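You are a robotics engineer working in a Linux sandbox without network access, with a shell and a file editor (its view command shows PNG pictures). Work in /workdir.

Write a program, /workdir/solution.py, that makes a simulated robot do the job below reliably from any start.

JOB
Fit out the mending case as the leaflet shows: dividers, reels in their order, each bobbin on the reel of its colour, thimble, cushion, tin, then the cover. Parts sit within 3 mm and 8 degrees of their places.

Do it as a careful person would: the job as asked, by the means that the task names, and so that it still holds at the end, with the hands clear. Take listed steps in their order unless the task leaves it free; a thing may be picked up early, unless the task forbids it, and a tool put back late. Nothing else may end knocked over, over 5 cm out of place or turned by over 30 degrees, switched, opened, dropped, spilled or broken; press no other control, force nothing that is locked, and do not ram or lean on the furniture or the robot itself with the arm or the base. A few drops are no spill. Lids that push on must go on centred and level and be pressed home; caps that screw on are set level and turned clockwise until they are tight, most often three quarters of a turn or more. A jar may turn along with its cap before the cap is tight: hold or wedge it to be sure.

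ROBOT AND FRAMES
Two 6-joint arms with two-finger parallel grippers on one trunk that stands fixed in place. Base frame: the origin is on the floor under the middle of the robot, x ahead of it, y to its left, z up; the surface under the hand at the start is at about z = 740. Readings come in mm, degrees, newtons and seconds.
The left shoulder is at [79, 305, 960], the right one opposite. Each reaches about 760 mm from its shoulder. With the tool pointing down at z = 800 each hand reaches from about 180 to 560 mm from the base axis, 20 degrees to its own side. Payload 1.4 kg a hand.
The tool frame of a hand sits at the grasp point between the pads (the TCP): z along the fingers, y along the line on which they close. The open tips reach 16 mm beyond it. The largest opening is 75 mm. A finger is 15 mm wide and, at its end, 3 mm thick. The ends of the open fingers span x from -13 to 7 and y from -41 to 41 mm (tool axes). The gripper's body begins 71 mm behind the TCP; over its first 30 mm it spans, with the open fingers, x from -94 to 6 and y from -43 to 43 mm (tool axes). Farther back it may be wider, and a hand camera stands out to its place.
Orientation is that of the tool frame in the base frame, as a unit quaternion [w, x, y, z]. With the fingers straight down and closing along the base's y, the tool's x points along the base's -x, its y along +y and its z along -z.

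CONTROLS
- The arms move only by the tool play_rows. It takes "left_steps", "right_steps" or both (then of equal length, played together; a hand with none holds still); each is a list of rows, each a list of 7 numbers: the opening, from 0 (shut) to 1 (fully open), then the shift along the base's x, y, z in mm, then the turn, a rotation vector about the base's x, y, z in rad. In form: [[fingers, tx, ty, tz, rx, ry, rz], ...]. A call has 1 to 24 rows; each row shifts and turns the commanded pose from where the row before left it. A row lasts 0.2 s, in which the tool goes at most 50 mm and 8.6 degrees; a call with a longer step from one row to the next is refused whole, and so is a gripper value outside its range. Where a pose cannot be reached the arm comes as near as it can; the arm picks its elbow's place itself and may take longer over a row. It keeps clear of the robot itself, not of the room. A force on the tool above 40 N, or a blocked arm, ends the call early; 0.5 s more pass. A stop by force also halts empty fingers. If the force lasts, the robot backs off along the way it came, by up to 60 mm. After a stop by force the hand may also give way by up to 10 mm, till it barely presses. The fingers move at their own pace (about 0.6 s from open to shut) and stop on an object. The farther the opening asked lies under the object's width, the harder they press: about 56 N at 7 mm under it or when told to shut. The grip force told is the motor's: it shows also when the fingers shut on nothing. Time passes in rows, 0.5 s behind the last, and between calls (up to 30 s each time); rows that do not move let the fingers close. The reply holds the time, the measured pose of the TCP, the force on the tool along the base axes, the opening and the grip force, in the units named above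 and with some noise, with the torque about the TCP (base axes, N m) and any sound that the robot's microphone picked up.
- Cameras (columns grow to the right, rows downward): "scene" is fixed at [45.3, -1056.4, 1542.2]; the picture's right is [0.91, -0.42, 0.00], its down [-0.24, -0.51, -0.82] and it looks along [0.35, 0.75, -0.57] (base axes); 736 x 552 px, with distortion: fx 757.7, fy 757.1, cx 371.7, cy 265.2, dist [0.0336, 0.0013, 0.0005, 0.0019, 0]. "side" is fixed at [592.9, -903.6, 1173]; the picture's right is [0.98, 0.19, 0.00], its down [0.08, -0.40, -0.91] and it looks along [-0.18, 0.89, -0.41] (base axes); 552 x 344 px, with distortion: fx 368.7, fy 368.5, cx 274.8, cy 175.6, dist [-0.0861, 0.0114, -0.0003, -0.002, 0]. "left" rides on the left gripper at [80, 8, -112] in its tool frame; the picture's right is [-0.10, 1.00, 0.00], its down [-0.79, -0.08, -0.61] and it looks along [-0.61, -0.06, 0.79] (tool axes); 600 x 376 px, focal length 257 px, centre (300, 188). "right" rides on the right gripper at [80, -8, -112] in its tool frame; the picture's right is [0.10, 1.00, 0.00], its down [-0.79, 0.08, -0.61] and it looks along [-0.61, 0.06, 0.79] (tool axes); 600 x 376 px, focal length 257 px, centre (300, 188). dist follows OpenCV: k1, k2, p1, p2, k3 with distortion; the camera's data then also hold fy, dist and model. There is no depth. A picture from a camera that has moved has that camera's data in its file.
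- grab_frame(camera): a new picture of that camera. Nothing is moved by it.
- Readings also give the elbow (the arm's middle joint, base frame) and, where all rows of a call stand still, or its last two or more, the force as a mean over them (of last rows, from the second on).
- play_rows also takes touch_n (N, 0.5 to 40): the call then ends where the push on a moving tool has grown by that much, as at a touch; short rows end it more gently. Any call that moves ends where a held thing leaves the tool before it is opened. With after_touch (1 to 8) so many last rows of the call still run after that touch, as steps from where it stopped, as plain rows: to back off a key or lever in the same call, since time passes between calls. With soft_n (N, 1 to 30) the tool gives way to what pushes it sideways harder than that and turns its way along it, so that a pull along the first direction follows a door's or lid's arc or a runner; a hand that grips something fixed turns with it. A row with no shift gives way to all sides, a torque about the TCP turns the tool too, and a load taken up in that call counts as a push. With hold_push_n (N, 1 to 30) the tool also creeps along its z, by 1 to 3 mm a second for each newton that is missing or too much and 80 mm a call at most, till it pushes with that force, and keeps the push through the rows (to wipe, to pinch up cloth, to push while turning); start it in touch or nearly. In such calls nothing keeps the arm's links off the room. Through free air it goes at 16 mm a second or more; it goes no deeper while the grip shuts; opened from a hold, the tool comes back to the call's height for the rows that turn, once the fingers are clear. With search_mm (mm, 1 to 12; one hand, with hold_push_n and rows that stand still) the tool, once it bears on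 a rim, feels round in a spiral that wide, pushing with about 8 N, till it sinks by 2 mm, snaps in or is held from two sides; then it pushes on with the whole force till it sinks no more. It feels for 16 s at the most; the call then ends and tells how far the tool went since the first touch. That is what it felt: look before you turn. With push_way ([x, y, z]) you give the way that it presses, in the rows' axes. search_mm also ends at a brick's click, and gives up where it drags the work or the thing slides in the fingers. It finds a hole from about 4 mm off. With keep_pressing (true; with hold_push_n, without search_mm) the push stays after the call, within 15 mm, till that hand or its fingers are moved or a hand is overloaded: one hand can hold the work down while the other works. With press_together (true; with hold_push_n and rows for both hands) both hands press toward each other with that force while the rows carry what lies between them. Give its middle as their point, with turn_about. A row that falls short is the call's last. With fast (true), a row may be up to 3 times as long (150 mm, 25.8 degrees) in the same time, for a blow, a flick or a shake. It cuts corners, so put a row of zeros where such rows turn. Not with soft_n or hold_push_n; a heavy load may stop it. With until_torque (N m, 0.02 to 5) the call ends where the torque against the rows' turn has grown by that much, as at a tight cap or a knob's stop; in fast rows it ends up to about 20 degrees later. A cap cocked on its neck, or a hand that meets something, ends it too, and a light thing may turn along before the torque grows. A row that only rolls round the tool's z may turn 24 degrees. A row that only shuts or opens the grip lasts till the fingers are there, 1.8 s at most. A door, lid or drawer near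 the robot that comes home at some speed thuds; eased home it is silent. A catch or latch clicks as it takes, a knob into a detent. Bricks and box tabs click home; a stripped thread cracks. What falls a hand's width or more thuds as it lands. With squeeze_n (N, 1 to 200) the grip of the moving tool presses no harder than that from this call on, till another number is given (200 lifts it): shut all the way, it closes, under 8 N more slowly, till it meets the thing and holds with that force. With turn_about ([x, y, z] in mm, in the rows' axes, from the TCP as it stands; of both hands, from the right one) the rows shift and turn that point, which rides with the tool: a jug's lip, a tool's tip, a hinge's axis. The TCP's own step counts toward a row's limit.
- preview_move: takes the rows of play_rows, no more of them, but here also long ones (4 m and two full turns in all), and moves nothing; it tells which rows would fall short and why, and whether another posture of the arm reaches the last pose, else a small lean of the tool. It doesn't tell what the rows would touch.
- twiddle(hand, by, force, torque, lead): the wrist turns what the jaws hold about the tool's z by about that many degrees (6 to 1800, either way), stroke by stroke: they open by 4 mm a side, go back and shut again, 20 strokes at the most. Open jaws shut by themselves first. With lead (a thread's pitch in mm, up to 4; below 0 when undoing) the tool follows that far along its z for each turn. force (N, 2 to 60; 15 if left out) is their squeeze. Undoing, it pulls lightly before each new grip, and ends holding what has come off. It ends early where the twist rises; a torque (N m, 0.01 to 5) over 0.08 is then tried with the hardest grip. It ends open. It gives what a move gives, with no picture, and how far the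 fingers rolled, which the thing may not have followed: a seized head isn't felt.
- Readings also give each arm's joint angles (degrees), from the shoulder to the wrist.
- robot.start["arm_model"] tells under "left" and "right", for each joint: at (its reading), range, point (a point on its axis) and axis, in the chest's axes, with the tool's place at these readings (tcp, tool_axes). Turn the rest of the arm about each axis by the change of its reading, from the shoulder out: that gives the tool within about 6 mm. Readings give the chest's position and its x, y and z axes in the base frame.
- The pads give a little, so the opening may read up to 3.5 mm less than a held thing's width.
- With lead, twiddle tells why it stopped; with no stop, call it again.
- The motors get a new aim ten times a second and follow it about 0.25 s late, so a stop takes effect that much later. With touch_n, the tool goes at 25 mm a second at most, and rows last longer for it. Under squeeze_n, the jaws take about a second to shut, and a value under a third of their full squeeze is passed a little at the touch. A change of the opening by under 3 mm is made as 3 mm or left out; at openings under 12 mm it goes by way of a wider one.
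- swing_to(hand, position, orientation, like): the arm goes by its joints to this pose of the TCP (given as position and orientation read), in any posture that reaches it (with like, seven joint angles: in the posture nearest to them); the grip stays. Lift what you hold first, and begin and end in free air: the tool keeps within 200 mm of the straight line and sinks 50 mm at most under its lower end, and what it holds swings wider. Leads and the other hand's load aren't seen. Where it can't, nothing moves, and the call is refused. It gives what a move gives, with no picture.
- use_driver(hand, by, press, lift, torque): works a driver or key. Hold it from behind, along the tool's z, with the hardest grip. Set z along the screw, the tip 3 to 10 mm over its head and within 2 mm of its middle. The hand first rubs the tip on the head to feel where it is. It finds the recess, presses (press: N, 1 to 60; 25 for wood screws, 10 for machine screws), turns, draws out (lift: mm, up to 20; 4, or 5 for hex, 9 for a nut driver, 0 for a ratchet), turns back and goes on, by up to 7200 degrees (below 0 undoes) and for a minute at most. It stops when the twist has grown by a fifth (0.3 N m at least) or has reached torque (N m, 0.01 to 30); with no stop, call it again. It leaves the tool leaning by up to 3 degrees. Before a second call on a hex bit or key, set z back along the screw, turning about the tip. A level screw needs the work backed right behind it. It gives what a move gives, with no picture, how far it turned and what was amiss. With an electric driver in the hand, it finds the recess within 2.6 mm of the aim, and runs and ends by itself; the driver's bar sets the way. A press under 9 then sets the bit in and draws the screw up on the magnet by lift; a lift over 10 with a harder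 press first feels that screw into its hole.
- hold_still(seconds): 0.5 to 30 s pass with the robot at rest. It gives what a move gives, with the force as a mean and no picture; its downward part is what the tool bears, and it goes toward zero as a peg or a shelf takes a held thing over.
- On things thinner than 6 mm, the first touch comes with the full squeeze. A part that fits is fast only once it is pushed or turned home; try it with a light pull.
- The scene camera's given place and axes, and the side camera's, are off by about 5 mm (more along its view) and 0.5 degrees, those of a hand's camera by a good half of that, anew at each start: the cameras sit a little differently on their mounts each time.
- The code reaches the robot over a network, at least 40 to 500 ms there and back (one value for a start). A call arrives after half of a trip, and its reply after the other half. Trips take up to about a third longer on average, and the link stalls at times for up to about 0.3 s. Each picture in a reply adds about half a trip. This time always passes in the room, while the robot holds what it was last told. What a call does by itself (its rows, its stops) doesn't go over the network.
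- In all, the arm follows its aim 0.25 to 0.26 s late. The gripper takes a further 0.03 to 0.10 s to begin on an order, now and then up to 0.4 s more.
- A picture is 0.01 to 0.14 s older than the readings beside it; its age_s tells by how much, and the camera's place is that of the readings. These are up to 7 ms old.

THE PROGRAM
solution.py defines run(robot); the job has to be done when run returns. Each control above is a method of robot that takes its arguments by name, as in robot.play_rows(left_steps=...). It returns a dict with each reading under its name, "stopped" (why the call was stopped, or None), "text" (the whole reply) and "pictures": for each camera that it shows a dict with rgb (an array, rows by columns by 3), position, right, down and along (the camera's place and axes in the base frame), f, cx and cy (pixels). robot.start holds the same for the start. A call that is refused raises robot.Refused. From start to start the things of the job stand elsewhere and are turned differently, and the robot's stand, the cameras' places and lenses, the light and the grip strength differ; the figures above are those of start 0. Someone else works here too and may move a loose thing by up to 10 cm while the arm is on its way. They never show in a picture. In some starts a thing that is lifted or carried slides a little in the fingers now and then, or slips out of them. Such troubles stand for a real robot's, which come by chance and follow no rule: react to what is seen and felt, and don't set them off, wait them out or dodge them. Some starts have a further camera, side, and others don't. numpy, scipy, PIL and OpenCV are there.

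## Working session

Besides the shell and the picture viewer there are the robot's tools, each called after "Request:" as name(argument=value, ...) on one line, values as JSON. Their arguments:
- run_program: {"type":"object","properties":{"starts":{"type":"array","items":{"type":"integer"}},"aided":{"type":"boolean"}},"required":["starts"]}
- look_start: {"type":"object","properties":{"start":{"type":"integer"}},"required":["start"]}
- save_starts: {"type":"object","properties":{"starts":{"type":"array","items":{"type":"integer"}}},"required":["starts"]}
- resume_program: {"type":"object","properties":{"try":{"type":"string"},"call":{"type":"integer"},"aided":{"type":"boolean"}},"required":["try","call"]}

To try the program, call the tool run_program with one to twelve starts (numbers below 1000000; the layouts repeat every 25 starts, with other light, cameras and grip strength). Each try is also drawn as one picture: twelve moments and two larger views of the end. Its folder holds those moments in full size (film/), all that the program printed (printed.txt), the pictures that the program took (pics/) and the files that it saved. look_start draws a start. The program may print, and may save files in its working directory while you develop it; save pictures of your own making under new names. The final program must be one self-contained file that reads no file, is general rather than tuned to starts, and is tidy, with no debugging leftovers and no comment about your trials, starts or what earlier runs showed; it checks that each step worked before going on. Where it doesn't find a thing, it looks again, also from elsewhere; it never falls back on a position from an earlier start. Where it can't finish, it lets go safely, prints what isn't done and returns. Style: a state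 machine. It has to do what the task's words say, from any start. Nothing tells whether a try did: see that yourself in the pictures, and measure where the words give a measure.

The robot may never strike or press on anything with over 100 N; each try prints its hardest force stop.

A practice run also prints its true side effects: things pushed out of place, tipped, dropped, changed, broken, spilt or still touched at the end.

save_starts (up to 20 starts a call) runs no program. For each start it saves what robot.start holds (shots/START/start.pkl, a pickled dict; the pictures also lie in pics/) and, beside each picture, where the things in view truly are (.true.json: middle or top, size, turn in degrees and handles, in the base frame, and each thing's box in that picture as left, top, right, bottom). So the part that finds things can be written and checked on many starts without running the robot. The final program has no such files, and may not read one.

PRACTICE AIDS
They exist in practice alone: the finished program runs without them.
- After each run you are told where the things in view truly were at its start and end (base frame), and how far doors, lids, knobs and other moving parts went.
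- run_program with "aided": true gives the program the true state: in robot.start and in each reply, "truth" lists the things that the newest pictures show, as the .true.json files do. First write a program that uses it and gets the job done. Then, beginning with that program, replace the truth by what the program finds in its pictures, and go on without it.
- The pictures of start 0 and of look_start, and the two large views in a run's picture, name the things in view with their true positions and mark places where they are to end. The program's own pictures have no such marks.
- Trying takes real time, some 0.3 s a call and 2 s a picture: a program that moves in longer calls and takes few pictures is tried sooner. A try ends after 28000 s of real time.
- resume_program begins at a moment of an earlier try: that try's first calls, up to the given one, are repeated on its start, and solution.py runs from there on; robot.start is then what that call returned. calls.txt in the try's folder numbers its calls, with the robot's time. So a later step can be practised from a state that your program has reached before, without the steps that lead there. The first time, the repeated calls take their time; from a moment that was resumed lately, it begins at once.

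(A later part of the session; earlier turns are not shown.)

```bash
cd /workdir
cat dev/lg.sh; grep -n "STATE\|PLAN" runs/035_start58/log.txt | head -80
```

```text
#!/bin/bash
# lg.sh run start from to [grep -v pattern]
awk -v a=$3 -v b=$4 '$1>=a && $1<=b' /workdir/runs/0$1_start$2/log.txt | grep -v -E "${5:-zzz}" | sed -E 's/ +/ /g; s/\[ /[/g; s/-0\. /0 /g; s/ 0\. / 0 /g; s/ cpu=.*//' | cut -c1-118
1:0 STATE CALIBRATE  t=0 cpu=0
26:48 STATE SEARCH  t=58 cpu=5
41:103 STATE PLAN  t=119 cpu=20
42:103 STATE PICK black reel right tilt 20 cost 65 from [546. -60.] yaw 30 to [ 380. -100.] yaw 30 seat False t=119 cpu=22
49:118 STATE SET_DOWN  t=154 cpu=22
54:128 STATE PLAN  t=166 cpu=23
55:128 STATE PICK green bobbin left tilt 15 cost 42 from [379.  -5.] yaw -45 to [420. -60.] yaw -45 seat False t=166 cpu=25
62:144 STATE SET_DOWN  t=189 cpu=25
67:154 STATE PLAN  t=200 cpu=25
68:154 STATE PICK green bobbin right tilt 15 cost 42 from [420. -61.] yaw 30 to [420. -60.] yaw 30 seat False t=200 cpu=27
75:170 STATE SET_DOWN  t=223 cpu=27
80:180 STATE PLAN  t=233 cpu=27
81:180 STATE PICK green bobbin left tilt 15 cost 42 from [422. -60.] yaw -45 to [420. -60.] yaw -45 seat False t=233 cpu=30
88:194 STATE SET_DOWN  t=256 cpu=30
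93:204 STATE PLAN  t=267 cpu=30
94:204 STATE PICK green bobbin right tilt 15 cost 42 from [419. -61.] yaw 30 to [420. -60.] yaw 30 seat False t=267 cpu=32
101:220 STATE SET_DOWN  t=291 cpu=33
106:230 STATE PLAN  t=301 cpu=33
107:230 STATE PICK green bobbin left tilt 15 cost 42 from [420. -58.] yaw -45 to [420. -60.] yaw -45 seat False t=301 cpu=35
114:245 STATE SET_DOWN  t=325 cpu=35
119:255 STATE PLAN  t=336 cpu=35
120:255 STATE PICK green bobbin right tilt 15 cost 42 from [419. -62.] yaw 30 to [420. -60.] yaw 30 seat False t=336 cpu=37
127:271 STATE SET_DOWN  t=360 cpu=38
132:281 STATE PLAN  t=370 cpu=38
133:281 STATE PICK green bobbin left tilt 15 cost 42 from [422. -58.] yaw -45 to [420. -60.] yaw -45 seat False t=370 cpu=40
140:295 STATE SET_DOWN  t=393 cpu=40
145:305 STATE PLAN  t=404 cpu=40
146:305 STATE PICK green bobbin right tilt 15 cost 42 from [419. -61.] yaw 30 to [420. -60.] yaw 30 seat False t=404 cpu=42
153:320 STATE SET_DOWN  t=427 cpu=43
158:330 STATE PLAN  t=437 cpu=43
159:330 STATE PICK green bobbin left tilt 15 cost 42 from [421. -60.] yaw -45 to [420. -60.] yaw -45 seat False t=437 cpu=45
166:344 STATE SET_DOWN  t=460 cpu=45
171:354 STATE PLAN  t=471 cpu=46
172:354 STATE PICK green bobbin right tilt 15 cost 42 from [419. -61.] yaw 30 to [420. -60.] yaw 30 seat False t=471 cpu=48
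179:370 STATE SET_DOWN  t=496 cpu=48
184:380 STATE PLAN  t=506 cpu=49
185:380 STATE PICK green bobbin left tilt 15 cost 42 from [422. -61.] yaw -45 to [420. -60.] yaw -45 seat False t=506 cpu=51
192:396 STATE SET_DOWN  t=532 cpu=51
197:406 STATE PLAN  t=542 cpu=52
198:406 STATE PICK green bobbin left tilt 15 cost 42 from [420. -59.] yaw -45 to [420. -60.] yaw -45 seat False t=542 cpu=54
205:419 STATE SET_DOWN  t=559 cpu=54
210:429 STATE PLAN  t=569 cpu=55
211:429 STATE PICK green bobbin right tilt 15 cost 42 from [419. -60.] yaw 30 to [420. -60.] yaw 30 seat False t=569 cpu=57
218:445 STATE SET_DOWN  t=593 cpu=57
223:455 STATE PLAN  t=603 cpu=57
224:455 STATE PICK green bobbin left tilt 15 cost 42 from [422. -61.] yaw -45 to [420. -60.] yaw -45 seat False t=603 cpu=59
231:470 STATE SET_DOWN  t=626 cpu=59
236:480 STATE PLAN  t=637 cpu=59
237:480 STATE PICK green bobbin right tilt 15 cost 42 from [417. -61.] yaw 30 to [420. -60.] yaw 30 seat False t=637 cpu=61
244:494 STATE SET_DOWN  t=660 cpu=62
249:504 STATE PLAN  t=669 cpu=62
250:504 STATE PICK green bobbin left tilt 15 cost 42 from [420. -59.] yaw -45 to [420. -60.] yaw -45 seat False t=669 cpu=64
257:520 STATE SET_DOWN  t=695 cpu=64
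262:530 STATE PLAN  t=705 cpu=65
263:530 STATE PICK green bobbin right tilt 15 cost 42 from [419. -60.] yaw 30 to [420. -60.] yaw 30 seat False t=705 cpu=67
270:545 STATE SET_DOWN  t=729 cpu=68
275:555 STATE PLAN  t=739 cpu=68
276:555 STATE PICK green bobbin left tilt 15 cost 42 from [423. -60.] yaw -45 to [420. -60.] yaw -45 seat False t=739 cpu=70
283:571 STATE SET_DOWN  t=764 cpu=71
288:581 STATE PLAN  t=775 cpu=71
289:581 STATE PICK green bobbin right tilt 15 cost 42 from [419. -59.] yaw 30 to [420. -60.] yaw 30 seat False t=775 cpu=73
296:595 STATE SET_DOWN  t=798 cpu=74
301:605 STATE PLAN  t=808 cpu=74
302:605 STATE PICK green bobbin left tilt 15 cost 42 from [421. -58.] yaw -45 to [420. -60.] yaw -45 seat False t=808 cpu=77
309:619 STATE SET_DOWN  t=832 cpu=77
314:629 STATE PLAN  t=842 cpu=77
315:629 STATE PICK green bobbin right tilt 15 cost 42 from [420. -61.] yaw 30 to [420. -60.] yaw 30 seat False t=842 cpu=80
322:644 STATE SET_DOWN  t=866 cpu=80
327:654 STATE PLAN  t=876 cpu=80
328:654 STATE PICK green bobbin left tilt 15 cost 42 from [422. -60.] yaw -45 to [420. -60.] yaw -45 seat False t=876 cpu=82
335:668 STATE SET_DOWN  t=899 cpu=82
340:678 STATE PLAN  t=910 cpu=83
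341:678 STATE PICK green bobbin right tilt 15 cost 42 from [419. -61.] yaw 30 to [420. -60.] yaw 30 seat False t=910 cpu=85
348:693 STATE SET_DOWN  t=934 cpu=85
353:703 STATE PLAN  t=943 cpu=85
354:703 STATE PICK green bobbin left tilt 15 cost 42 from [422. -60.] yaw -45 to [420. -60.] yaw -45 seat False t=943 cpu=87
361:719 STATE SET_DOWN  t=968 cpu=88
366:729 STATE PLAN  t=979 cpu=88
367:729 STATE PICK green bobbin right tilt 15 cost 42 from [419. -62.] yaw 30 to [420. -60.] yaw 30 seat False t=979 cpu=90
374:743 STATE SET_DOWN  t=1002 cpu=91
```

```bash
cd /workdir/dev; cat src/60_bench.py
```

```text
# ---------------------------------------------------------------- the bench, and plans on it

ROBOT = [Solid.box((-200, 168), (-435, 435), (785, 852)),
         *(Solid.round(55, (850, 1000), (60, y)) for y in (-300, 300))]
TABLE_TOP = Solid.box((150, 1100), (-800, 800), (TABLE - 100, TABLE))
UNSEEN_THINGS = Solid.box((150, 1100), (-800, 800), (TABLE - 100, TABLE + 90))
UNSEEN_LEAFLET = Solid.box((0, 400), (-700, 700), (0, 400)).at(pose((575, 0, TABLE), turn(EY, 30)))

# A part's way from its pose with a grip to a target: a seat in the case's frame, or a free spot.
Move = collections.namedtuple("Move", "cost arm part source grip target seating")
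# The case's way over the table, with the hand on one of its walls.
Pull = collections.namedtuple("Pull", "cost arm grip path")


def cheapest(plans):
    plans = [plan for plan in plans if plan and np.isfinite(plan.cost)]
    return min(plans, key=lambda plan: plan.cost, default=None)


def strain(arm, points):
    """How far the points lie outside of where the arm works with its fingers nearly upright."""
    reach = arm.reach_to(points)
    return np.maximum(reach - 525, 0) + 3 * np.maximum(260 - reach, 0)


def gaps(frames, half_size, points):
    """How far each of the points lies outside a rectangle at each of the frames."""
    local = (points[:, :2] - frames[..., None, :2, 3]) @ frames[..., :2, :2]
    return norm(np.maximum(np.abs(local) - half_size, 0), axis=-1)


def outline(thing):
    """Points that are spread over a thing's footprint."""
    corners = np.concatenate([solid.corners for solid in thing.shape()])[:, :2]
    flat = Solid([(*corner, z) for corner in corners for z in (0, 1)])
    return flat.surface(14)[:, :2]


class Bench:
    """What is known of the things, and the plans that follow from it."""

    def __init__(self, arms):
        self.arms, self.parts = arms, parts_by_the_leaflet()
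        self.dividers = [part for part in self.parts if isinstance(part, Divider)]
        self.case, self.rack = Case("case", self.dividers), Rack("rack", self.dividers)
        self.leaflet, self.cover = Leaflet("leaflet"), self.parts[-1]
        self.things = [self.case, self.leaflet, self.rack, *self.parts]
        self.area = None

    def left_to_do(self):
        return [part for part in self.parts if part.holder is not self.case]

    def missing(self):
        """The things whose place isn't known, those first that are easiest to tell apart."""
        things = [thing for thing in self.things if thing.local is None]
        return sorted(things, key=lambda thing: (
            thing is self.cover, -thing.width if isinstance(thing, RoundPart) else -np.inf))

    def on_table(self):
        return [thing for thing in self.things if thing.holder is None]

    def mark_area(self):
        """All that lies between the things is table."""
        self.area = ConvexHull(np.concatenate([outline(thing) for thing in self.on_table()]))

    def within_area(self, frames, half_size):
        corners = np.array(list(itertools.product(*around_middle(*half_size), [0], [1])))
        points = (frames @ corners.T)[:, :2]
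        return (self.area.equations[:, :2] @ points + self.area.equations[:, 2:] < 0).all((1, 2))

    def shapes(self, *but):
        return [solid for thing in self.things if thing not in but for solid in thing.shape()]

    def screens(self, thing):
        """The solids that may hide the thing from a camera."""
        held = [part for part in self.dividers if part.holder is thing]
        foot = thing.pose[2, 3] if thing.holder is self.case else TABLE
        return [solid for solid in self.shapes(thing, self.cover, *held)
                if solid.corners[:, 2].max() > foot + 2]

    def obstacles(self, arm):
        unseen = [UNSEEN_THINGS] if self.missing() else []
        if self.leaflet.pose is None:
            unseen.append(UNSEEN_LEAFLET)
        return [*ROBOT, TABLE_TOP, *unseen, *self.shapes(arm.load)]

    def effort(self, arm, tools, rise, opening, solids):
        """What it costs the arm to come down to each of these poses; infinite where it can't."""
        slack = np.minimum(*map(arm.kinematics.slack, (tools, shifted(tools, rise * EZ))))
        cost, able = np.full(slack.shape, np.inf), slack > 1
        if able.any():
            room = clearance(tools[able], hand_points(opening), ROBOT + solids, 9.0)
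            roll = arm.kinematics.inverse(tools[able])[0][:, 5]
            tight = 5 * (9 - room) + np.maximum(20 - slack[able], 0) ** 2 / 8
            cost[able] = np.where(room > 1.2, tight + 0.1 * np.abs(roll), np.inf)
        return cost

    def plan_move(self, part, source, spot=None, case=None):
        """The best move of a part to a free spot, or else to its seat in a case at that pose."""
        seating, case = spot is None, self.case.pose if case is None else case
        target = part.seat if seating else spot
        there = self.shapes(part)
        if seating:
            there = [solid for thing in self.things if self.case in (thing, thing.holder)
                     for solid in placed(thing.shape(), case @ inv(self.case.pose))]
        moves = []
        for arm in self.arms:
            if arm.load is part:
                grips, take = inv(part.local)[None], np.zeros((1, 1))
            elif arm.load or part.holder in self.arms:
                continue
            else:
                grips = part.grips[(part.too_steep(part.grips) < 20) | (not seating)]
                take = self.effort(arm, source @ part.turns[:, None] @ grips, HOVER, part.opening,
                                   self.shapes(part) + placed(part.solids, source))
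                grips, take = grips[np.isfinite(take).any(0)], take[:, np.isfinite(take).any(0)]
            if len(grips):
                places = (case if seating else np.eye(4)) @ target @ part.turns[:, None] @ grips
                rise = part.approach if seating else HOVER
                leave = self.effort(arm, places, rise, part.release, there)
                total = (take.min(0) + leave.min(0) + part.awkwardness(grips)
                         + 20 * seating * part.too_steep(grips))
                k = np.argmin(total)
                moves.append(Move(total[k], arm, part, source @ part.turns[np.argmin(take[:, k])],
                                  grips[k], target @ part.turns[np.argmin(leave[:, k])], seating))
        return cheapest(moves)

    def plan_stopover(self, part, case_path):
        """A move to a free spot off the case's path; its cost includes the way on to the seat."""
        yaws = [0] if isinstance(part, RoundPart) else range(0, 180, 15)
        x, y, yaw = np.transpose([*itertools.product(range(240, 760, 20), range(-560, 561, 20),
                                                     yaws)])
        spots = pose(np.c_[x, y, np.full(len(x), TABLE)], turn(EZ, yaw))
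        spots = spots[self.within_area(spots, part.half_size)]
        taken = [outline(thing) for thing in self.on_table() if thing is not part]
        sweep = np.c_[outline(self.case), np.full(len(outline(self.case)), TABLE)]
        taken += [apply(frame @ inv(self.case.pose), sweep)[:, :2] for frame in case_path[::-3]]
        room = np.min([*(gaps(spots, part.half_size, points).min(1) for points in taken),
                       *(gaps(spots, part.half_size, lane).min(1) - 42
                         for lane in self.lanes(but=part))], 0)
        spots, room = spots[room > 18], room[room > 18]
        places, source = spots[:, :3, 3], part.pose[:3, 3]
        seat = (case_path[-1] @ part.seat)[:3, 3]
        cost = (np.min([strain(arm, places) + strain(arm, seat) for arm in self.arms], 0)
                + np.min([strain(arm, places) + strain(arm, source) for arm in self.arms], 0)
                + 0.25 * norm(places - source, axis=1) + 1.5 * np.maximum(50 - room, 0))
        moves = []
        for _ in range(min(30, len(spots))):
            k = np.argmin(cost)
            move = self.plan_move(part, part.pose, spots[k])
            onward = move and self.plan_move(part, spots[k], case=case_path[-1])
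            if onward:
                moves.append(move._replace(cost=move.cost + onward.cost + 40))
                if not part.too_steep(onward.grip):
                    break
            elif move and norm(places[k] - source) > 50:
                moves.append(move._replace(cost=1000 + cost[k]))
            cost += 60 * (norm(places - places[k], axis=1) < 45)
            cost[k] = np.inf
        return cheapest(moves)

    def plan_next(self, part):
        """The part's move to its seat, unless it gets there better by way of a stopover."""
        move = self.plan_move(part, part.pose)
        if move and not part.too_steep(move.grip):
            return move
        return cheapest([move, self.plan_stopover(part, self.case.pose[None])])

    def in_the_way(self, paths, things):
        """For each path of the case, whether it comes too near each of the things."""
        ways = []
        for thing in things:
            gap = gaps(paths, self.case.half_size, outline(thing)).min(-1)
            ways.append(gap.min(-1) < np.minimum(20, gap[..., 0] - 2))
        return np.reshape(ways, (len(things), *paths.shape[:-3]))

    def loose_parts(self):
        return [thing for thing in self.on_table() if isinstance(thing, RoundPart)]

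    def lane(self, part):
        """The points over which a hand comes in low if it has to reach far out for the part."""
        place = part.pose[:3, 3]
        arm = min(self.arms, key=lambda arm: arm.reach_to(place))
        far = part.holder is None and arm.reach_to(place) > 625
        return place + np.outer(range(60, 181, 20) if far else [], arm.inward(part.pose))

    def lanes(self, but=None):
        return [lane for lane in map(self.lane, set(self.left_to_do()) - {but}) if len(lane)]

    def blockers(self, part):
        """The loose parts in the part's lane, the worst first."""
        room = {other: gaps(other.pose, other.half_size, self.lane(part)).min(initial=np.inf)
                for other in self.loose_parts() if other is not part}
        return sorted((other for other in room if room[other] < 60), key=room.get)

    def plan_station(self):
        """Where the case is best fitted out: within easy reach, and with little to be moved."""
        start = levelled(self.case.pose)
        x, y, yaw = np.array([(*start[:2, 3], 0), *itertools.product(
            range(340, 541, 20), range(-140, 161, 20), range(-60, 61, 15))]).T
        stations = pose(np.c_[x, y, np.full(len(x), TABLE)], turn(EZ, yaw + yaw_of(start)))
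        paths = np.array([[start, *straight(start, station, 8)] for station in stations])
        loose = self.loose_parts()
        fixed = [thing for thing in self.on_table() if thing not in (self.case, *loose)]
        cost = (120 + 0.3 * norm(stations[:, :3, 3] - start[:3, 3], axis=1) + 1.5 * np.abs(yaw)
                + 45 * self.in_the_way(paths, loose).sum(0))
        cost[self.in_the_way(paths, fixed).any(0) | ~self.within_area(stations, (105, 50))] = np.inf
        cost[0] = 0
        for lane in self.lanes():
            cost += 400 * (gaps(stations, self.case.half_size, lane).min(1) < 35)
        for part in self.left_to_do():
            seats = (stations @ part.seat)[:, :3, 3]
            strains = [strain(arm, seats) for arm in self.arms]
            nearer = np.argmin([arm.reach_to(part.pose[:3, 3]) for arm in self.arms])
            cost += np.minimum(strains[nearer], strains[1 - nearer] + 45)
            cost[np.min(strains, 0) > 70] = np.inf
        dividers = [part for part in self.left_to_do() if isinstance(part, Divider)]
        for k in np.argsort(cost)[:np.isfinite(cost).sum()]:
            trials = stations[k] @ pose(np.zeros((1, 3)) if k == 0 else 12 * ring_directions(4))
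            if all(self.plan_move(part, part.pose, case=trial)
                   for part in dividers[::-1] for trial in trials):
                if k == 0:
                    return None
                count = int(norm(difference(start, stations[k]) * (2, 2, 2, 1, 1, 1)) / 12) + 1
                return np.array([start, *straight(start, stations[k], count)])
        raise Setback("there is no place for the case within reach")

    def plan_pull(self, path):
        """The grip on a wall that takes the case farthest along the path with the least twist."""
        case, pulls = self.case, []
        contents = [part for part in self.parts if part.holder is case]
        way = unit(apply(inv(path[0]), path[-1, :3, 3]))
        lever = np.abs(np.cross(case.grips[:, :3, 3], way)[:, 2])
        for arm in self.arms:
            if arm.load:
                continue
            first = self.effort(arm, path[0] @ case.grips, HOVER, case.opening, self.shapes())
            for k in np.flatnonzero(np.isfinite(first)):
                along = self.effort(arm, path @ case.grips[k], 0, case.opening,
                                    self.shapes(case, *contents))
                count = np.argmax(np.r_[np.isinf(along), True])
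                if count > min(2, len(path) - 1):
                    cost = (first[k] + along[:count].max() + 0.4 * lever[k]
                            + 0.3 * abs(tilt_of(case.grips[k]) - 14)
                            + (count < len(path)) * (40 + 8 * (len(path) - count)))
                    pulls.append(Pull(cost, arm, case.grips[k], path[:count]))
        if not pulls:
            raise Setback("no hand can take hold of the case")
        return cheapest(pulls)
```

```bash
cd /workdir/dev; cat src/70_job.py
```

```text
# ---------------------------------------------------------------- the job

State = enum.Enum("State", "CALIBRATE SEARCH PLAN PULL_CASE PICK SET_DOWN SEAT CHECK TAKE_OUT "
                           "RECOVER FINISH DONE")

# Views as (swivel, tilt, distance), and the points of the table to look at as (x, y, tilt).
CALIBRATION_VIEWS = ((0, 5, 260), (55, 0, 260), (25, 25, 280), (-25, 25, 280), (-55, 0, 260),
                     (0, 30, 380))
TABLE_POINTS = ((660, 100, 15), (660, 290, 15), (660, 480, 15), (480, 480, 5), (480, 290, 5),
                (480, 100, 5), (300, 100, 0), (300, 290, 0), (300, 480, 0))
CHECK_VIEWS = (None, (45, 15, 200), (-45, 15, 200), (0, 15, 240))
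PLANS_PER_PART, SETBACKS_PER_PART, RESEATINGS = 40, 10, 2
SEATED_WITHIN = 4.3


class Job:
    """The state machine. Each state is the method of its name, which returns the next state."""

    def __init__(self, robot):
        self.link = Link(robot)
        self.arms = [Arm(self.link, "right"), Arm(self.link, "left")]
        self.bench = Bench(self.arms)
        self.case = self.bench.case
        self.calibrated, self.station, self.move, self.pull = False, None, None, None
        self.last_seen, self.confirmed = {}, set()
        self.plans, self.setbacks = collections.Counter(), collections.Counter()
        self.attempts, self.doubts = collections.Counter(), collections.Counter()
        self.unchecked, self.grip_spoilt = False, False

    def run(self):
        state = State.CALIBRATE
        while state is not State.DONE:
            state = self.step(state)

    def step(self, state):
        try:
            return getattr(self, state.name.lower())()
        except Setback as setback:
            print(f"{state.name}: {setback}")
            stage = len(self.bench.left_to_do())
            self.setbacks[stage] += 1
            if self.setbacks[stage] > SETBACKS_PER_PART + 2:
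                return self.report()
            giving_up = self.setbacks[stage] > SETBACKS_PER_PART
            return State.FINISH if giving_up else State.RECOVER

    # ---- states

    def calibrate(self):
        """Learn each arm's errors from several views of the case."""
        calibration, landmark = Calibration(self.arms), None
        for arm in self.arms:
            for least_support, place in ((0.85, (400, 250)), (0.75, (330, 450)), (0.6, (500, 150))):
                if arm.find_fingers(least_support):
                    break
                self.look_at(arm, place * np.array([1, arm.sign]), 0, 0, 340)
            else:
                raise Setback(f"the {arm.side} hand's camera does not show its fingers")
        for arm in self.arms:
            self.glimpse_case(arm)
            views = 0
            for view in CALIBRATION_VIEWS:
                picture = self.look_at(arm, self.case.pose[:2, 3], *view)
                before, fit = self.case.pose, self.case.fit_roughly(picture)
                if not fit:
                    self.glimpse_case(arm)
                    continue
                if landmark is None or views and norm(difference(before, fit.pose)[3:5]) > 25:
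                    landmark = calibration.new_landmark(fit.pose)
                calibration.add(landmark, arm, picture, fit)
                calibration.solve()
                self.case.put(standing(*calibration.landmarks[landmark]))
                views += 1
            if views < 4:
                raise Setback(f"the {arm.side} hand saw too little of the case")
        self.calibrated = True
        return State.SEARCH

    def search(self):
        """Find what is missing: first where it was last seen, then all over the table."""
        bench = self.bench
        for pictures in self.ways_to_look():
            for thing in bench.missing():
                if thing.find(pictures, bench.screens(thing)):
                    was = self.last_seen.pop(thing, np.eye(4))
                    if thing in bench.parts and norm((was - thing.pose)[:2, 3]) < 8:
                        self.confirmed.add(thing)
            if not bench.missing():
                if bench.area is None:
                    bench.mark_area()
                return State.PLAN
        raise Setback("not found: " + ", ".join(thing.name for thing in bench.missing()))

    def plan(self):
        bench = self.bench
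        if not self.calibrated:
            return State.CALIBRATE
        if bench.missing():
            return State.SEARCH
        if self.unchecked:
            return State.CHECK
        if not bench.left_to_do():
            return State.FINISH
        due = bench.left_to_do()[0]
        self.plans[due] += 1
        if self.plans[due] > PLANS_PER_PART:
            raise Setback(f"there is no headway with the {due.name}")
        for part in (arm.load for arm in self.arms if arm.load):
            if part is due and not self.grip_spoilt:
                return self.begin(part, bench.plan_next(part))
            return self.begin(part, bench.plan_stopover(part, self.case.pose[None]))
        if self.station is None or norm(difference(self.station, self.case.pose)) > 12:
            path = bench.plan_station()
            if path is not None:
                loose = bench.loose_parts()
                for part in itertools.compress(loose, bench.in_the_way(path, loose)):
                    return self.begin(part, bench.plan_stopover(part, path))
                self.pull = bench.plan_pull(path)
                return State.PULL_CASE
            self.station = self.case.pose
        move = bench.plan_next(due)
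        for part in () if move else bench.blockers(due):
            return self.begin(part, bench.plan_stopover(part, self.case.pose[None]))
        return self.begin(due, move)

    def pull_case(self):
        """Slide the case over the table by one of its walls."""
        _, arm, grip, path = self.pull
        self.take_hold(arm, self.case, grip)
        for stop in np.array_split(path[1:], len(path) // 6 + 1):
            arm.glide(stop[-1] @ grip, 10)
            self.case.put(arm.pose @ inv(grip))
            self.measure(self.case, arm.look())
            if norm(difference(stop[-1], self.case.pose) * (2, 2, 2, 1, 1, 1)) > 22:
                break
        self.let_go(arm, self.case)
        self.measure(self.case, arm.look())
        return State.PLAN

    def pick(self):
        _, arm, part, source, grip, _, seating = self.move
        if arm.load is not part:
            part.put(source, part.holder)
            self.take_hold(arm, part, grip)
            slide = to_twist(inv(arm.pose) @ part.pose @ grip) * (0, 1, 0, 1, 0, 1)
            part.put(arm.pose @ from_twist(slide) @ inv(grip), arm)
            arm.load, self.grip_spoilt = part, False
            arm.glide(arm.raised(arm.pose, 12), 6)
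            arm.glide(arm.raised(arm.pose, 25), 13)
            self.measure_load(arm, arm.look())
        return State.SEAT if seating else State.SET_DOWN

    def set_down(self):
        _, arm, part, _, _, spot, _ = self.move
        self.go(arm, arm.raised(spot @ inv(part.local), 30))
        self.measure_load(arm, arm.look())
        arm.glide(shifted(spot, 8 * EZ) @ inv(part.local), 12)
        arm.glide(shifted(spot, -(4 if self.grip_spoilt else 1.5) * EZ) @ inv(part.local), 4)
        part.put(levelled(part.pose))
        self.let_go(arm, part)
        self.measure(part, arm.look())
        return State.PLAN

    def seat(self):
        """Lower the part into its place, watching the case from the hand that holds the part."""
        _, arm, part, _, _, seat, _ = self.move
        self.go(arm, self.holding_at(shifted(seat, part.approach * EZ)))
        for _ in range(part.tries_per_grip):
            picture = arm.look()
            self.measure(self.case, picture)
            self.measure_load(arm, picture)
            offset = part.offsets[self.attempts[part] % len(part.offsets)]
            over_entry, *stages = seat @ standing(*offset, 0) @ part.way_in()
            self.line_up(over_entry)
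            self.attempts[part] += 1
            if self.lower(stages):
                arm.glide(arm.pose)
                part.put(self.case.pose @ seat, self.case)
                self.unchecked = True
                self.let_go(arm, part)
                return State.CHECK
            self.draw_out()
        self.grip_spoilt = True
        raise Setback(f"the {part.name} does not go in")

    def check(self):
        """See that the part sits where it should, now that the hand has let go."""
        _, arm, part, *_ = self.move
        case_seen = False
        for view in CHECK_VIEWS:
            picture = self.look_at(arm, part.pose[:2, 3], *view) if view else arm.look()
            if self.case.follow(picture, self.bench.screens(self.case)):
                case_seen = True
                if part.sits(picture, self.bench.screens(part)):
                    print(f"in place: {part.name}")
                    self.unchecked = False
                    return State.PLAN
        if not case_seen:
            self.lose(self.case)
            raise Setback("the case is not where it was")
        self.unchecked = False
        self.doubts[part] += 1
        print(f"not seen in its place: {part.name}")
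        return State.TAKE_OUT if self.doubts[part] <= RESEATINGS else State.PLAN

    def take_out(self):
        """Take a part that doesn't sit right out again, with the grip that let go of it."""
        _, arm, part, _, grip, _, _ = self.move
        self.go(arm, arm.raised(part.pose @ grip, 60))
        self.measure(self.case, arm.look())
        arm.settle(arm.raised(part.pose @ grip, HOVER), [PINCH], 1.3, 2)
        arm.settle(part.pose @ grip, [PINCH], 1.3, 2)
        arm.set_jaws(0, squeeze_n=part.squeeze)
        if not self.grips(arm, part):
            self.lose(part)
            raise Setback(f"the {part.name} is not in the case")
        part.put(arm.pose @ inv(grip), arm)
        arm.load, self.grip_spoilt = part, True
        self.draw_out()
        return State.PLAN

    def recover(self):
        """Take stock of what the hands hold, and bring them up into free air."""
        for arm in self.arms:
            if arm.load and not self.grips(arm, arm.load):
                self.lose(arm.load)
                arm.load = None
            if not arm.load and arm.opening == 0:
                arm.set_jaws(max(arm.width + 10, 20))
            rise = TABLE + 125 - arm.pose[2, 3]
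            if rise > 5:
                arm.glide(arm.raised(arm.pose, rise), 15)
        return State.PLAN

    def finish(self):
        """Put down what is still held, and take the hands away."""
        for arm in self.arms:
            if arm.load:
                while self.last_seen:
                    Thing.put(*self.last_seen.popitem())
                self.begin(arm.load, self.bench.plan_stopover(arm.load, self.case.pose[None]))
                self.set_down()
        for arm in self.arms:
            arm.travel(arm.rest, self.bench.obstacles(arm))
        return self.report()

    def report(self):
        doubtful = [part for part, count in self.doubts.items() if count > RESEATINGS]
        names = [part.name for part in (*doubtful, *self.bench.left_to_do())]
        print("not done: " + ", ".join(names) if names else "the case is fitted out")
        return State.DONE

    # ---- looking

    def go(self, arm, target):
        """Move an arm, once the other one is out of the way."""
        for other in self.arms:
            if other is not arm and norm(difference(other.pose, other.rest)[3:]) > 40:
                other.travel(other.rest, self.bench.obstacles(other))
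        arm.travel(target, self.bench.obstacles(arm))

    def look_at(self, arm, place, swivel, tilt, distance):
        point, obstacles = np.array([*place, TABLE]), self.bench.obstacles(arm)
        self.go(arm, arm.viewpoint(point, obstacles, swivel, tilt, distance))
        return arm.look()

    def glimpse_case(self, arm):
        """Find the case roughly, with an arm whose errors aren't known yet."""
        for place in ((540, 40), (680, 40), (400, 40), (540, 240 * arm.sign)):
            picture = self.look_at(arm, place, 0, 10, 340)
            fits = [self.case.fit_roughly(picture, guess)
                    for guess in self.case.guesses([picture], ())]
            if any(fits):
                best = max(filter(None, fits), key=lambda fit: fit.count * fit.support ** 4)
                self.case.put(levelled(best.pose))
                return
        raise Setback("the case is not in sight")

    def ways_to_look(self):
        """Ever wider sets of pictures to search in."""
        for place in [frame[:3, 3] for frame in self.last_seen.values()]:
            arm = min(self.arms, key=lambda arm: arm.reach_to(place) + 150 * bool(arm.load))
            yield [self.look_at(arm, place[:2], swivel, 15, 280) for swivel in (-25, 25)]
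        for swivel, back in ((0, 0), (30, 60), (-30, -60)):
            yield [self.look_at(arm, (x - back, y * arm.sign), swivel, tilt, 280)
                   for arm in self.arms[::-1] for x, y, tilt in TABLE_POINTS]

    def lose(self, thing):
        self.last_seen[thing] = thing.pose
        thing.put(None)

    def measure(self, thing, picture):
        """Measure a thing anew; one that was just confirmed from elsewhere needn't show well."""
        if not thing.follow(picture, self.bench.screens(thing)) and thing not in self.confirmed:
            self.lose(self.bench.rack if thing.holder is self.bench.rack else thing)
            raise Setback(f"the {thing.name} is not where it was")

    def feel_load(self, arm):
        if not self.grips(arm, arm.load):
            raise Setback(f"the {arm.load.name} has slipped out")

    def measure_load(self, arm, picture):
        self.feel_load(arm)
        arm.load.follow_in_hand(picture, self.bench.screens(arm.load))

    # ---- handling

    def begin(self, part, move):
        if not move:
            self.station = None
            if part.holder is None:
                self.lose(part)
            raise Setback(f"no way was found to move the {part.name}")
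        self.move = move
        return State.PICK

    @staticmethod
    def grips(arm, thing):
        return thing.width - min(4.5, 0.6 * thing.width) < arm.width < thing.width + 2.5

    def take_hold(self, arm, thing, grip):
        arm.set_jaws(thing.opening)
        self.go(arm, arm.raised(thing.pose @ grip, 70))
        for rise, tries in ((HOVER, 0), (0, 2)):
            before = thing.pose
            self.measure(thing, arm.look())
            if norm(difference(before, thing.pose)[3:]) > 15:
                raise Setback(f"the {thing.name} has been moved")
            arm.settle(arm.raised(thing.pose @ grip, rise), [PINCH], 1.3, tries)
        self.confirmed.discard(thing)
        arm.set_jaws(0, squeeze_n=thing.squeeze)
        if not self.grips(arm, thing):
            raise Setback(f"the fingers missed the {thing.name}")

    def let_go(self, arm, thing):
        arm.set_jaws(thing.release)
        arm.load = None
        arm.glide(arm.raised(arm.pose, 15), 8)
        arm.glide(arm.raised(arm.pose, 50), 25)

    def holding_at(self, aim):
        """The tool's pose that holds the part at an aim in the case's frame."""
        return self.case.pose @ aim @ inv(self.move.part.local)

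    def height_over(self, aim):
        return apply(inv(self.case.pose), self.move.part.pose[:3, 3])[2] - aim[2, 3]

    def sight(self, aim):
        """How far the held part is out of line with an aim in the case."""
        arm, part = self.move.arm, self.move.part
        self.measure(self.case, arm.look())
        self.feel_load(arm)
        off = apply(inv(self.case.pose @ aim) @ part.pose, part.contacts) - part.contacts
        return norm(off[:, :2], axis=1).max()

    def line_up(self, aim):
        """Bring the part to the aim, as nearly in line as the joints' friction allows."""
        arm, part = self.move.arm, self.move.part
        for allowed in (1.0, 1.3, 1.6):
            arm.settle(self.holding_at(aim), apply(part.local, part.contacts), allowed, 3)
            if self.sight(aim) < allowed + 0.3:
                return

    def lower(self, stages):
        """Lower the part into its seat by stages; False if it catches on the way."""
        _, arm, part, _, _, seat, _ = self.move
        for stage in stages:
            arm.glide(self.holding_at(stage), 4)
            if stage[2, 3] > seat[2, 3] and self.height_over(stage) > 0.4 * part.nudge:
                return False
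        self.sight(seat)
        return self.height_over(seat) < SEATED_WITHIN

    def draw_out(self):
        _, arm, part, _, _, seat, _ = self.move
        arm.glide(shifted(arm.pose, (part.approach - self.height_over(seat)) * EZ), 8)


def run(robot):
    Job(robot).run()
```

```bash
cd /workdir/dev; cat ed.py; cat src/47_things.py
```

```text
def sub(f,a,b):
    import glob
    p=glob.glob(f'/workdir/dev/src/{f}*')[0]; s=open(p).read(); assert s.count(a)==1,(f,s.count(a),a); open(p,'w').write(s.replace(a,b))
def cut(f,start,end,new):
    import glob
    p=glob.glob(f'/workdir/dev/src/{f}*')[0]; s=open(p).read(); assert s.count(start)==1,(f,s.count(start),start)
    i=s.index(start); j=s.index(end,i+1) if end else len(s); open(p,'w').write(s[:i]+new+s[j:])
# ---------------------------------------------------------------- finding and following things

NEAR, WIDE = (6, 3, 2), (16, 10, 6, 3, 2)
PINCH, HOVER = np.array([1.0, 0.0, 12.0]), 25.0


def pinches(places, tilts, lowest):
    """Tool poses that pinch at the places (x, y, z, yaw), with the tips no lower than that."""
    x, y, z, yaw, tilt = np.array([(*place, tilt) for place in places for tilt in tilts]).T
    z = np.maximum(z, lowest + 4 * np.cos(np.radians(tilt)) + 5 * np.abs(np.sin(np.radians(tilt))))
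    grips = pointing_down(np.c_[x, y, z], yaw, tilt) @ pose(-PINCH)
    return grips[clearance(grips, BODY_POINTS, [Solid.box(*around_middle(500, 500), (-99, 0))]) > 3]


class Thing:
    """Something on the table or in a holder: the rack, the case or a hand.

    Its pose is None for as long as its place isn't known. A hand that looks from low down is far
    out, where its own height is less sure; that may call for another spread.
    """

    model, solids, spread_from_low_down = None, (), None
    spread, least_support, least_count = (0.3, 0.3, 3, 6, 6, 1), 0.6, 30

    def __init__(self, name):
        self.name, self.holder, self.local = name, None, None

    @property
    def pose(self):
        if self.holder is None:
            return self.local
        return None if self.holder.pose is None else self.holder.pose @ self.local

    def put(self, frame, holder=None):
        self.holder, self.local = holder, frame if holder is None else inv(holder.pose) @ frame

    def shape(self):
        return [] if self.pose is None else placed(self.solids, self.pose)

    def fit(self, picture, guess, others, reaches, spread=None, pivot=np.eye(4)):
        return Fit(picture, self.model, guess, spread or self.spread, reaches, others, pivot)

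    def sound(self, fit, picture, others):
        """Whether the fit is good enough to be believed."""
        return fit.support > self.least_support and fit.count > self.least_count

    def follow(self, picture, others):
        """Measure it anew where it was, if it is still there."""
        guesses, spread = [self.pose if self.holder else levelled(self.pose)], self.spread
        if self.spread_from_low_down and unit(picture.eye - self.pose[:3, 3])[2] < 0.67:
            guesses, spread = [*guesses, self.pose], self.spread_from_low_down
        for reaches in (NEAR, WIDE):
            fit = max((self.fit(picture, guess, others, reaches, spread) for guess in guesses),
                      key=lambda fit: fit.support)
            plain = fit.support > 0.8 and fit.count > self.least_count
            if plain or self.sound(fit, picture, others):
                self.put(fit.pose, self.holder)
                return fit
        return None

    def find(self, pictures, others):
        """Look for it all over the pictures."""
        fits = []
        for guess in self.guesses(pictures, others):
            corners = apply(guess, np.concatenate([solid.corners for solid in self.solids]))
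            views = sorted(pictures, key=lambda picture: norm(picture.eye - guess[:3, 3])
                           / (picture.pick(picture.open_view(others), corners).mean() + 0.01) ** 2)
            for picture in views[:3]:
                fit = self.fit(picture, guess, others, WIDE)
                if self.sound(fit, picture, others):
                    fits.append(fit)
        if fits:
            self.put(max(fits, key=lambda fit: fit.count * fit.support ** 4).pose)
        return bool(fits)


class Holder(Thing):
    """A thing in which dividers stand; they count among its edges."""

    bare = None

    def __init__(self, name, dividers):
        super().__init__(name)
        self.dividers = dividers

    @property
    def model(self):
        model = self.bare
        for part in self.dividers:
            model = model.joined(part.model, part.local) if part.holder is self else model
        return model


class Case(Holder):
    bare = CASE
    solids = [Solid.box(*around_middle(131, 75), (0, FLOOR)),
              *(Solid.box((-126, 126), (side * 64, side * 70), (0, RIM)) for side in (-1, 1)),
              *(Solid.box((side * 120, side * 126), (-70, 70), (0, RIM)) for side in (-1, 1)),
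              *(Solid.round(3, (0, SPINDLE_TOP), (x, 33)) for x in SPINDLES),
              Solid.round(11, (0, 20), (-90, -33)), Solid.round(6.5, (0, 34), (-90, -33)),
              Solid.round(24.7, (0, 15), (-30, -33)), Solid.round(21.2, (0, 15), (30, -33))]
    spread, least_support, least_count = (1, 1, 3, 6, 6, 3), 0.5, 50
    half_size, width, opening, release, squeeze = (131, 75), 6.0, 24.0, 20.0, 200
    grips = pinches([*itertools.product(SPINDLES, (-67, 67), [0], (0, 180)),
                     *itertools.product((-123, 123), (-33, 33), [0], (-90, 90))],
                    (-15, 0, 15, 30, 45), 18)

    def guesses(self, pictures, others):
        return either_way(find_rectangles(top_view(pictures, wood_map, 16, others), 133, 78))

    def fit_roughly(self, picture, guess=None):
        """Its fit in a picture whose pose may be some degrees off, or None."""
        guess = self.pose if guess is None else guess
        fit = self.fit(picture, guess, (), (20, 12, 8, 4, 2), (3, 3, 4, 15, 15, 10))
        return fit if self.sound(fit, picture, ()) and fit.support > 0.68 else None


class Rack(Holder):
    bare, solids = RACK, [Solid.box((-101, 101), (-141, 21), (0, RACK_PLATE + 6))]
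    least_support, least_count = 0.55, 50

    def __init__(self, name, dividers):
        super().__init__(name, dividers)
        for k, part in enumerate(dividers):
            part.holder, part.local = self, pose((0, -k * RACK_PITCH, RACK_PLATE))

    def guesses(self, pictures, others):
        middles = find_rectangles(top_view(pictures, wood_map, 8, others), 102, 82)
        return [middle @ pose(60 * EY) for middle in either_way(middles)]


class Leaflet(Thing):
    solids = [Solid([(x, y, z) for x, z in ((-3, 0), (149, 268), (230, 0)) for y in (-218, 218)])]

    def find(self, pictures, others):
        view = top_view(pictures, paper_map, 0, others) * (GRID[..., 0] > 500)
        strips = find_rectangles(view, 9, 213, 1, np.arange(-15, 15.1, 1.5), open_behind=True)
        if strips:
            self.put(strips[0] @ pose(-9 * EX))
        return bool(strips)


class Part(Thing):
    """A thing that goes into the case.

    seat is its place there, and entry how far over that it begins to engage. turns are the ways
    round that it may be taken; contacts are the points that must line up; offsets (x, y, yaw) are
    tried one after the other when it catches; nudge and press are how far it is pushed beyond its
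    entry and its seat.
    """

    turns = standing(0, 0, np.array([0, 180]), 0)
    squeeze, nudge, press, steepest_seating, least_support_in_hand = 200, 8.0, 1.5, 31, 0.4
    offsets = ((0, 0, 0), (0, 0, 0), (1.5, 0, 0), (-1.5, 0, 0), (0, 1.5, 0), (0, -1.5, 0))
    tries_per_grip = 3

    def __init__(self, name, seat, entry):
        super().__init__(name)
        self.seat, self.entry = seat, entry

    @property
    def opening(self):
        return self.width + 20

    @property
    def release(self):
        """The opening that lets go of it, which the compartments limit."""
        return min(self.width + 10, 47)

    @property
    def approach(self):
        """The height over its seat at which it is brought."""
        return self.entry + HOVER

    def too_steep(self, grips):
        """By how much the grips are tilted more than is good for seating it."""
        return np.maximum(tilt_of(grips) - self.steepest_seating, 0)

    @staticmethod
    def awkwardness(grips):
        """A slight tilt is best; nearly level fingers are the last resort."""
        return 0.5 * np.abs(tilt_of(grips) - 14) + 8 * np.maximum(tilt_of(grips) - 76, 0)

    def way_in(self):
        """Its poses in its seat's frame, from just over its entry until it is pressed home."""
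        heights = (self.entry + 5, *np.arange(self.entry - self.nudge, 3, -13), -self.press)
        return pose(np.outer(heights, EZ))

    def follow_in_hand(self, picture, others):
        """Measure how it lies between the pads, where it can slide and swivel."""
        grip = inv(self.local)
        pivot = pose(apply(grip, PINCH), turn(EZ, bearing(grip[:3, 1]) - 90))
        fit, *slid = (self.fit(picture, shifted(self.pose, -slide * EZ), others, (8, 4, 2),
                               self.spread_in_hand, pivot) for slide in (0, 5, 8))
        slid = max(slid, key=lambda other: other.support)
        fit = slid if slid.support > max(0.6, fit.support + 0.25) else fit
        if fit.support > self.least_support_in_hand:
            self.put(fit.pose, self.holder)

    def sits(self, picture, others):
        """Whether the picture shows it in its seat."""
        fit = self.fit(picture, self.pose, others, NEAR, self.spread_in_seat)
        off = inv(self.pose) @ fit.pose
        return (self.sound(fit, picture, others) and lean_of(off) < 5
                and norm(apply(off, self.contacts) - self.contacts, axis=1).max() < 2.8)


class Divider(Part):
    """It runs along its x, away from the camera, and may swivel in the pads when it catches."""

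    width, least_count, tries_per_grip = 4.0, 12, 1
    spread, spread_in_hand = (0.3, 0.3, 3, 5, 5, 2), (0.3, 0.7, 1, 2, 2, 2.5)
    spread_in_seat = (0.1, 3, 0.1, 0.5, 0.3, 3)
    offsets = ((0, 0, 0), (0, 0, 0), (-1.5, 0, 0), (1.5, 0, 0))

    def __init__(self, name, model, half_length, held_at, seat):
        super().__init__(name, seat, RIM - FLOOR)
        self.model, self.half_size = model, (half_length, 8)
        self.solids = [Solid.box(*around_middle(half_length, 2), (0, DIVIDER_HEIGHT))]
        self.contacts = np.outer((-half_length, half_length), EX)
        self.grips = pinches([(held_at[0], 0, 0, 0)], range(-15, 31, 5), held_at[1])

    def way_in(self):
        """The far end goes in first, is slid against the wall, and stays lower so as not to jam."""
        x, far, near = np.transpose([(-2.2, 29, 38), (-2.2, 18, 27), (1, 18, 27), (0.8, 12, 15),
                                     (0, -6.5, -4)])
        pitch = np.degrees((near - far) / (2 * self.half_size[0]))
        return pose(np.outer(x, EX) + np.outer((far + near) / 2, EZ), turn(EY, pitch))

    def guesses(self, pictures, others):
        view = top_view(pictures, wood_map, DIVIDER_HEIGHT / 2, others)
        return find_rectangles(view, self.half_size[0], 6, yaws=range(-90, 90, 3))

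    def sits(self, picture, others):
        """An end that stands proud shows only from the side."""
        return abs(apply(inv(self.pose), picture.eye)[1]) > 60 and super().sits(picture, others)


class Cover(Part):
    solids = [Solid.box(*around_middle(130, 74.5), (0, COVER_HEIGHT)),
              Solid.round(13, (COVER_HEIGHT, KNOB_TOP))]
    spread, least_support, least_count = (0.3, 0.3, 3, 8, 8, 2), 0.57, 20
    least_support_in_hand = 0.55
    half_size, width, approach = (130, 74.5), 26.0, SPINDLE_TOP - FLOOR + 18
    nudge, press, steepest_seating = 15.0, 8.0, 26
    spread_in_hand, spread_in_seat = (0.4, 0.5, 3, 2, 0.4, 1), (1, 1, 0.5, 1, 1, 2)
    contacts = np.array(list(itertools.product((-128, 128), (-72, 72), [0])))
    grips = np.concatenate([
        pinches([(0, 0, z, yaw) for yaw in range(0, 180, 10)], tilts, 0) @ pose(deeper * EZ)
        for z, tilts, deeper in ((77, (*range(10, 71, 5), 73, 76), 4), (80, [79], 1))])
    offsets = ((0, 0, 0), (0, 0, 1), (0, 0, -1), (0, 0, 0), (2.5, 0, 0), (-2.5, 0, 0),
               (0, 0, 0), (0, 2.5, 0), (0, -2.5, 0), (0, 0, 0), (0, 0, 2), (0, 0, -2))

    @property
    def model(self):
        return COVER if self.holder else COVER_BY_ITS_KNOB

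    def contrast(self, pictures, frames, others):
        """How much greener the pictures are inside its outline than outside, for each frame."""
        contrast = np.zeros(len(frames))
        for picture in pictures:
            tint = np.where(picture.open_view(others), picture.tint(1.5), np.nan)
            for k, frame in enumerate(frames):
                edges = COVER.edges_seen_from(apply(inv(frame), picture.eye))
                inner, outer = (picture.pick(tint, apply(frame, edges[:, 0] + way * edges[:, 2]))
                                for way in (7, -7))
                contrast[k] += np.nansum((inner - outer) * (np.abs(inner - outer) < 0.11))
        return contrast

    def guesses(self, pictures, others):
        knobs = top_view(pictures, knob_map, KNOB_TOP - 8, others)
        for cell in peaks(knobs - 0.01, 4, 30):
            frames = standing(*GRID[cell][:2], np.arange(0, 180, 2))
            contrast = self.contrast(pictures, frames, others)
            if contrast.max() > 1.2 * len(pictures) ** 0.6:
                yield frames[np.argmax(contrast)]

    def fit(self, picture, guess, others, reaches, *leeway):
        return super().fit(picture.tinted(), guess, others, (reaches[0] + 6, 10, 7, 5, 5), *leeway)


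class RoundPart(Part):
    """A part that stands on a round foot; looks are the colours of its top and up its side."""

    spread, least_support, least_count = (0.2, 0.2, 0.01, 6, 6, 0.7), 0.5, 8
    spread_in_hand, spread_in_seat = (0.3, 1, 0.01, 2, 1, 1.5), (1.5, 1.5, 0.01, 1.5, 1.5, 1.5)
    spread_from_low_down, squeeze = (0.2, 0.2, 0.01, 3, 3, 3), 25
    turns = standing(0, 0, np.arange(0, 360, 15), 0)
    contacts = np.zeros((1, 3))

    def __init__(self, name, kind, top_colour, side_colours, place):
        super().__init__(name, pose(place), kind.entry)
        self.model, radius, height = kind.model, kind.radius, kind.height
        self.half_size, self.width = (radius, radius), 2 * radius
        self.solids = [Solid.round(radius + 0.3, (0, height))]
        self.grips = pinches([(0, 0, kind.held_at, 0)], (*range(5, 51, 5), 53, 54.5, 57), 2.5)
        self.looks = [(top_colour, True, 0.55 * radius, (height,), range(0, 360, 60)),
                      (top_colour, False, radius + 5, (height,), range(100, 261, 40)),
                      (top_colour, False, radius + 6, (0,), range(-80, 81, 40)),
                      *((colour, True, 0.95 * radius, heights, (-35, 0, 35))
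                        for colour, heights in side_colours)]

    def likeness(self, picture, places, others):
        """How well its colours are met at each of the places, and how well these are seen."""
        toward = unit((picture.eye - places) * (1, 1, 0))
        open_view = picture.open_view(others)
        slant = norm((picture.eye - places)[:, :2], axis=1) / (picture.eye[2] - places[:, 2])
        score, seen = 1.0, np.clip(slant / 0.1 - 1.5, 0, 1) * (slant < 2.4)
        for colour, wanted, radius, heights, angles in self.looks:
            points = np.array([places + radius * toward @ turn(EZ, angle) + z * EZ
                               for z in heights for angle in angles])
            shown = picture.pick(open_view, points)
            met = shown & (picture.pick(picture.colours[colour], points) == wanted)
            score, seen = score * met.sum(0) / np.maximum(shown.sum(0), 1), seen * shown.mean(0)
        return score, seen

    def guesses(self, pictures, others):
        total = np.zeros((2, *GRID.shape[:2]))
        for picture in pictures:
            near = norm(GRID - picture.eye, axis=2) < 480
            near[near] = picture.pick(picture.open_view(others), GRID[near])
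            score, seen = self.likeness(picture, GRID[near], others)
            total[:, near] += score * seen, seen
        return [pose(GRID[cell]) for cell in peaks(total[0] / (total[1] + 0.4) - 0.2, 2, 20)]

    def sound(self, fit, picture, others):
        score, seen = self.likeness(picture, fit.pose[None, :3, 3], others)
        return super().sound(fit, picture, others) and (score[0] > 0.3 or seen[0] < 0.2)


class Thimble(RoundPart):
    """It is smooth and swivels in the pads when it catches."""

    squeeze, tries_per_grip = 200, 1


def parts_by_the_leaflet():
    """The parts in the order in which they go in, each with its place in the case."""
    kind = collections.namedtuple("Kind", "model radius height held_at entry")
    reel = kind(REEL, 14.3, 38, 22, 54)
    threads = [*zip(("red", "blue", "green", "black"), SPINDLES)]
    return [
        Divider("long divider", LONG_DIVIDER, 119.7, (0, 9), pose(FLOOR * EZ)),
        *(Divider(f"short divider {k}", SHORT_DIVIDER, 63.7, (-27, 11), standing(x, 0, 90, FLOOR))
          for k, x in enumerate((-60, 0, 60), 1)),
        *(RoundPart(f"{colour} reel", reel, "white", [(colour, (8, 16, 24))], (x, 33, FLOOR))
          for colour, x in threads),
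        *(RoundPart(f"{colour} bobbin",
                    kind(BLACK_BOBBIN if colour == "black" else BOBBIN, 10.3, 12, 6, 16),
                    colour, [(colour, (5,))], (x, 33, FLOOR + 38)) for colour, x in threads),
        Thimble("thimble", kind(THIMBLE, 9, 23, 12, 14), "shiny", [("steel", (4, 10))],
                (-90, -33, 20)),
        RoundPart("cushion", kind(CUSHION, 20.5, 36, 17, 7), "pink", [("wood", (5, 11))],
                  (-30, -33, FLOOR)),
        RoundPart("tin", kind(TIN, 17, 46, 28, 7), "shiny", [("yellow", (3, 6, 31.5))],
                  (30, -33, FLOOR)),
        Cover("cover", pose(FLOOR * EZ), RIM - FLOOR)]
```

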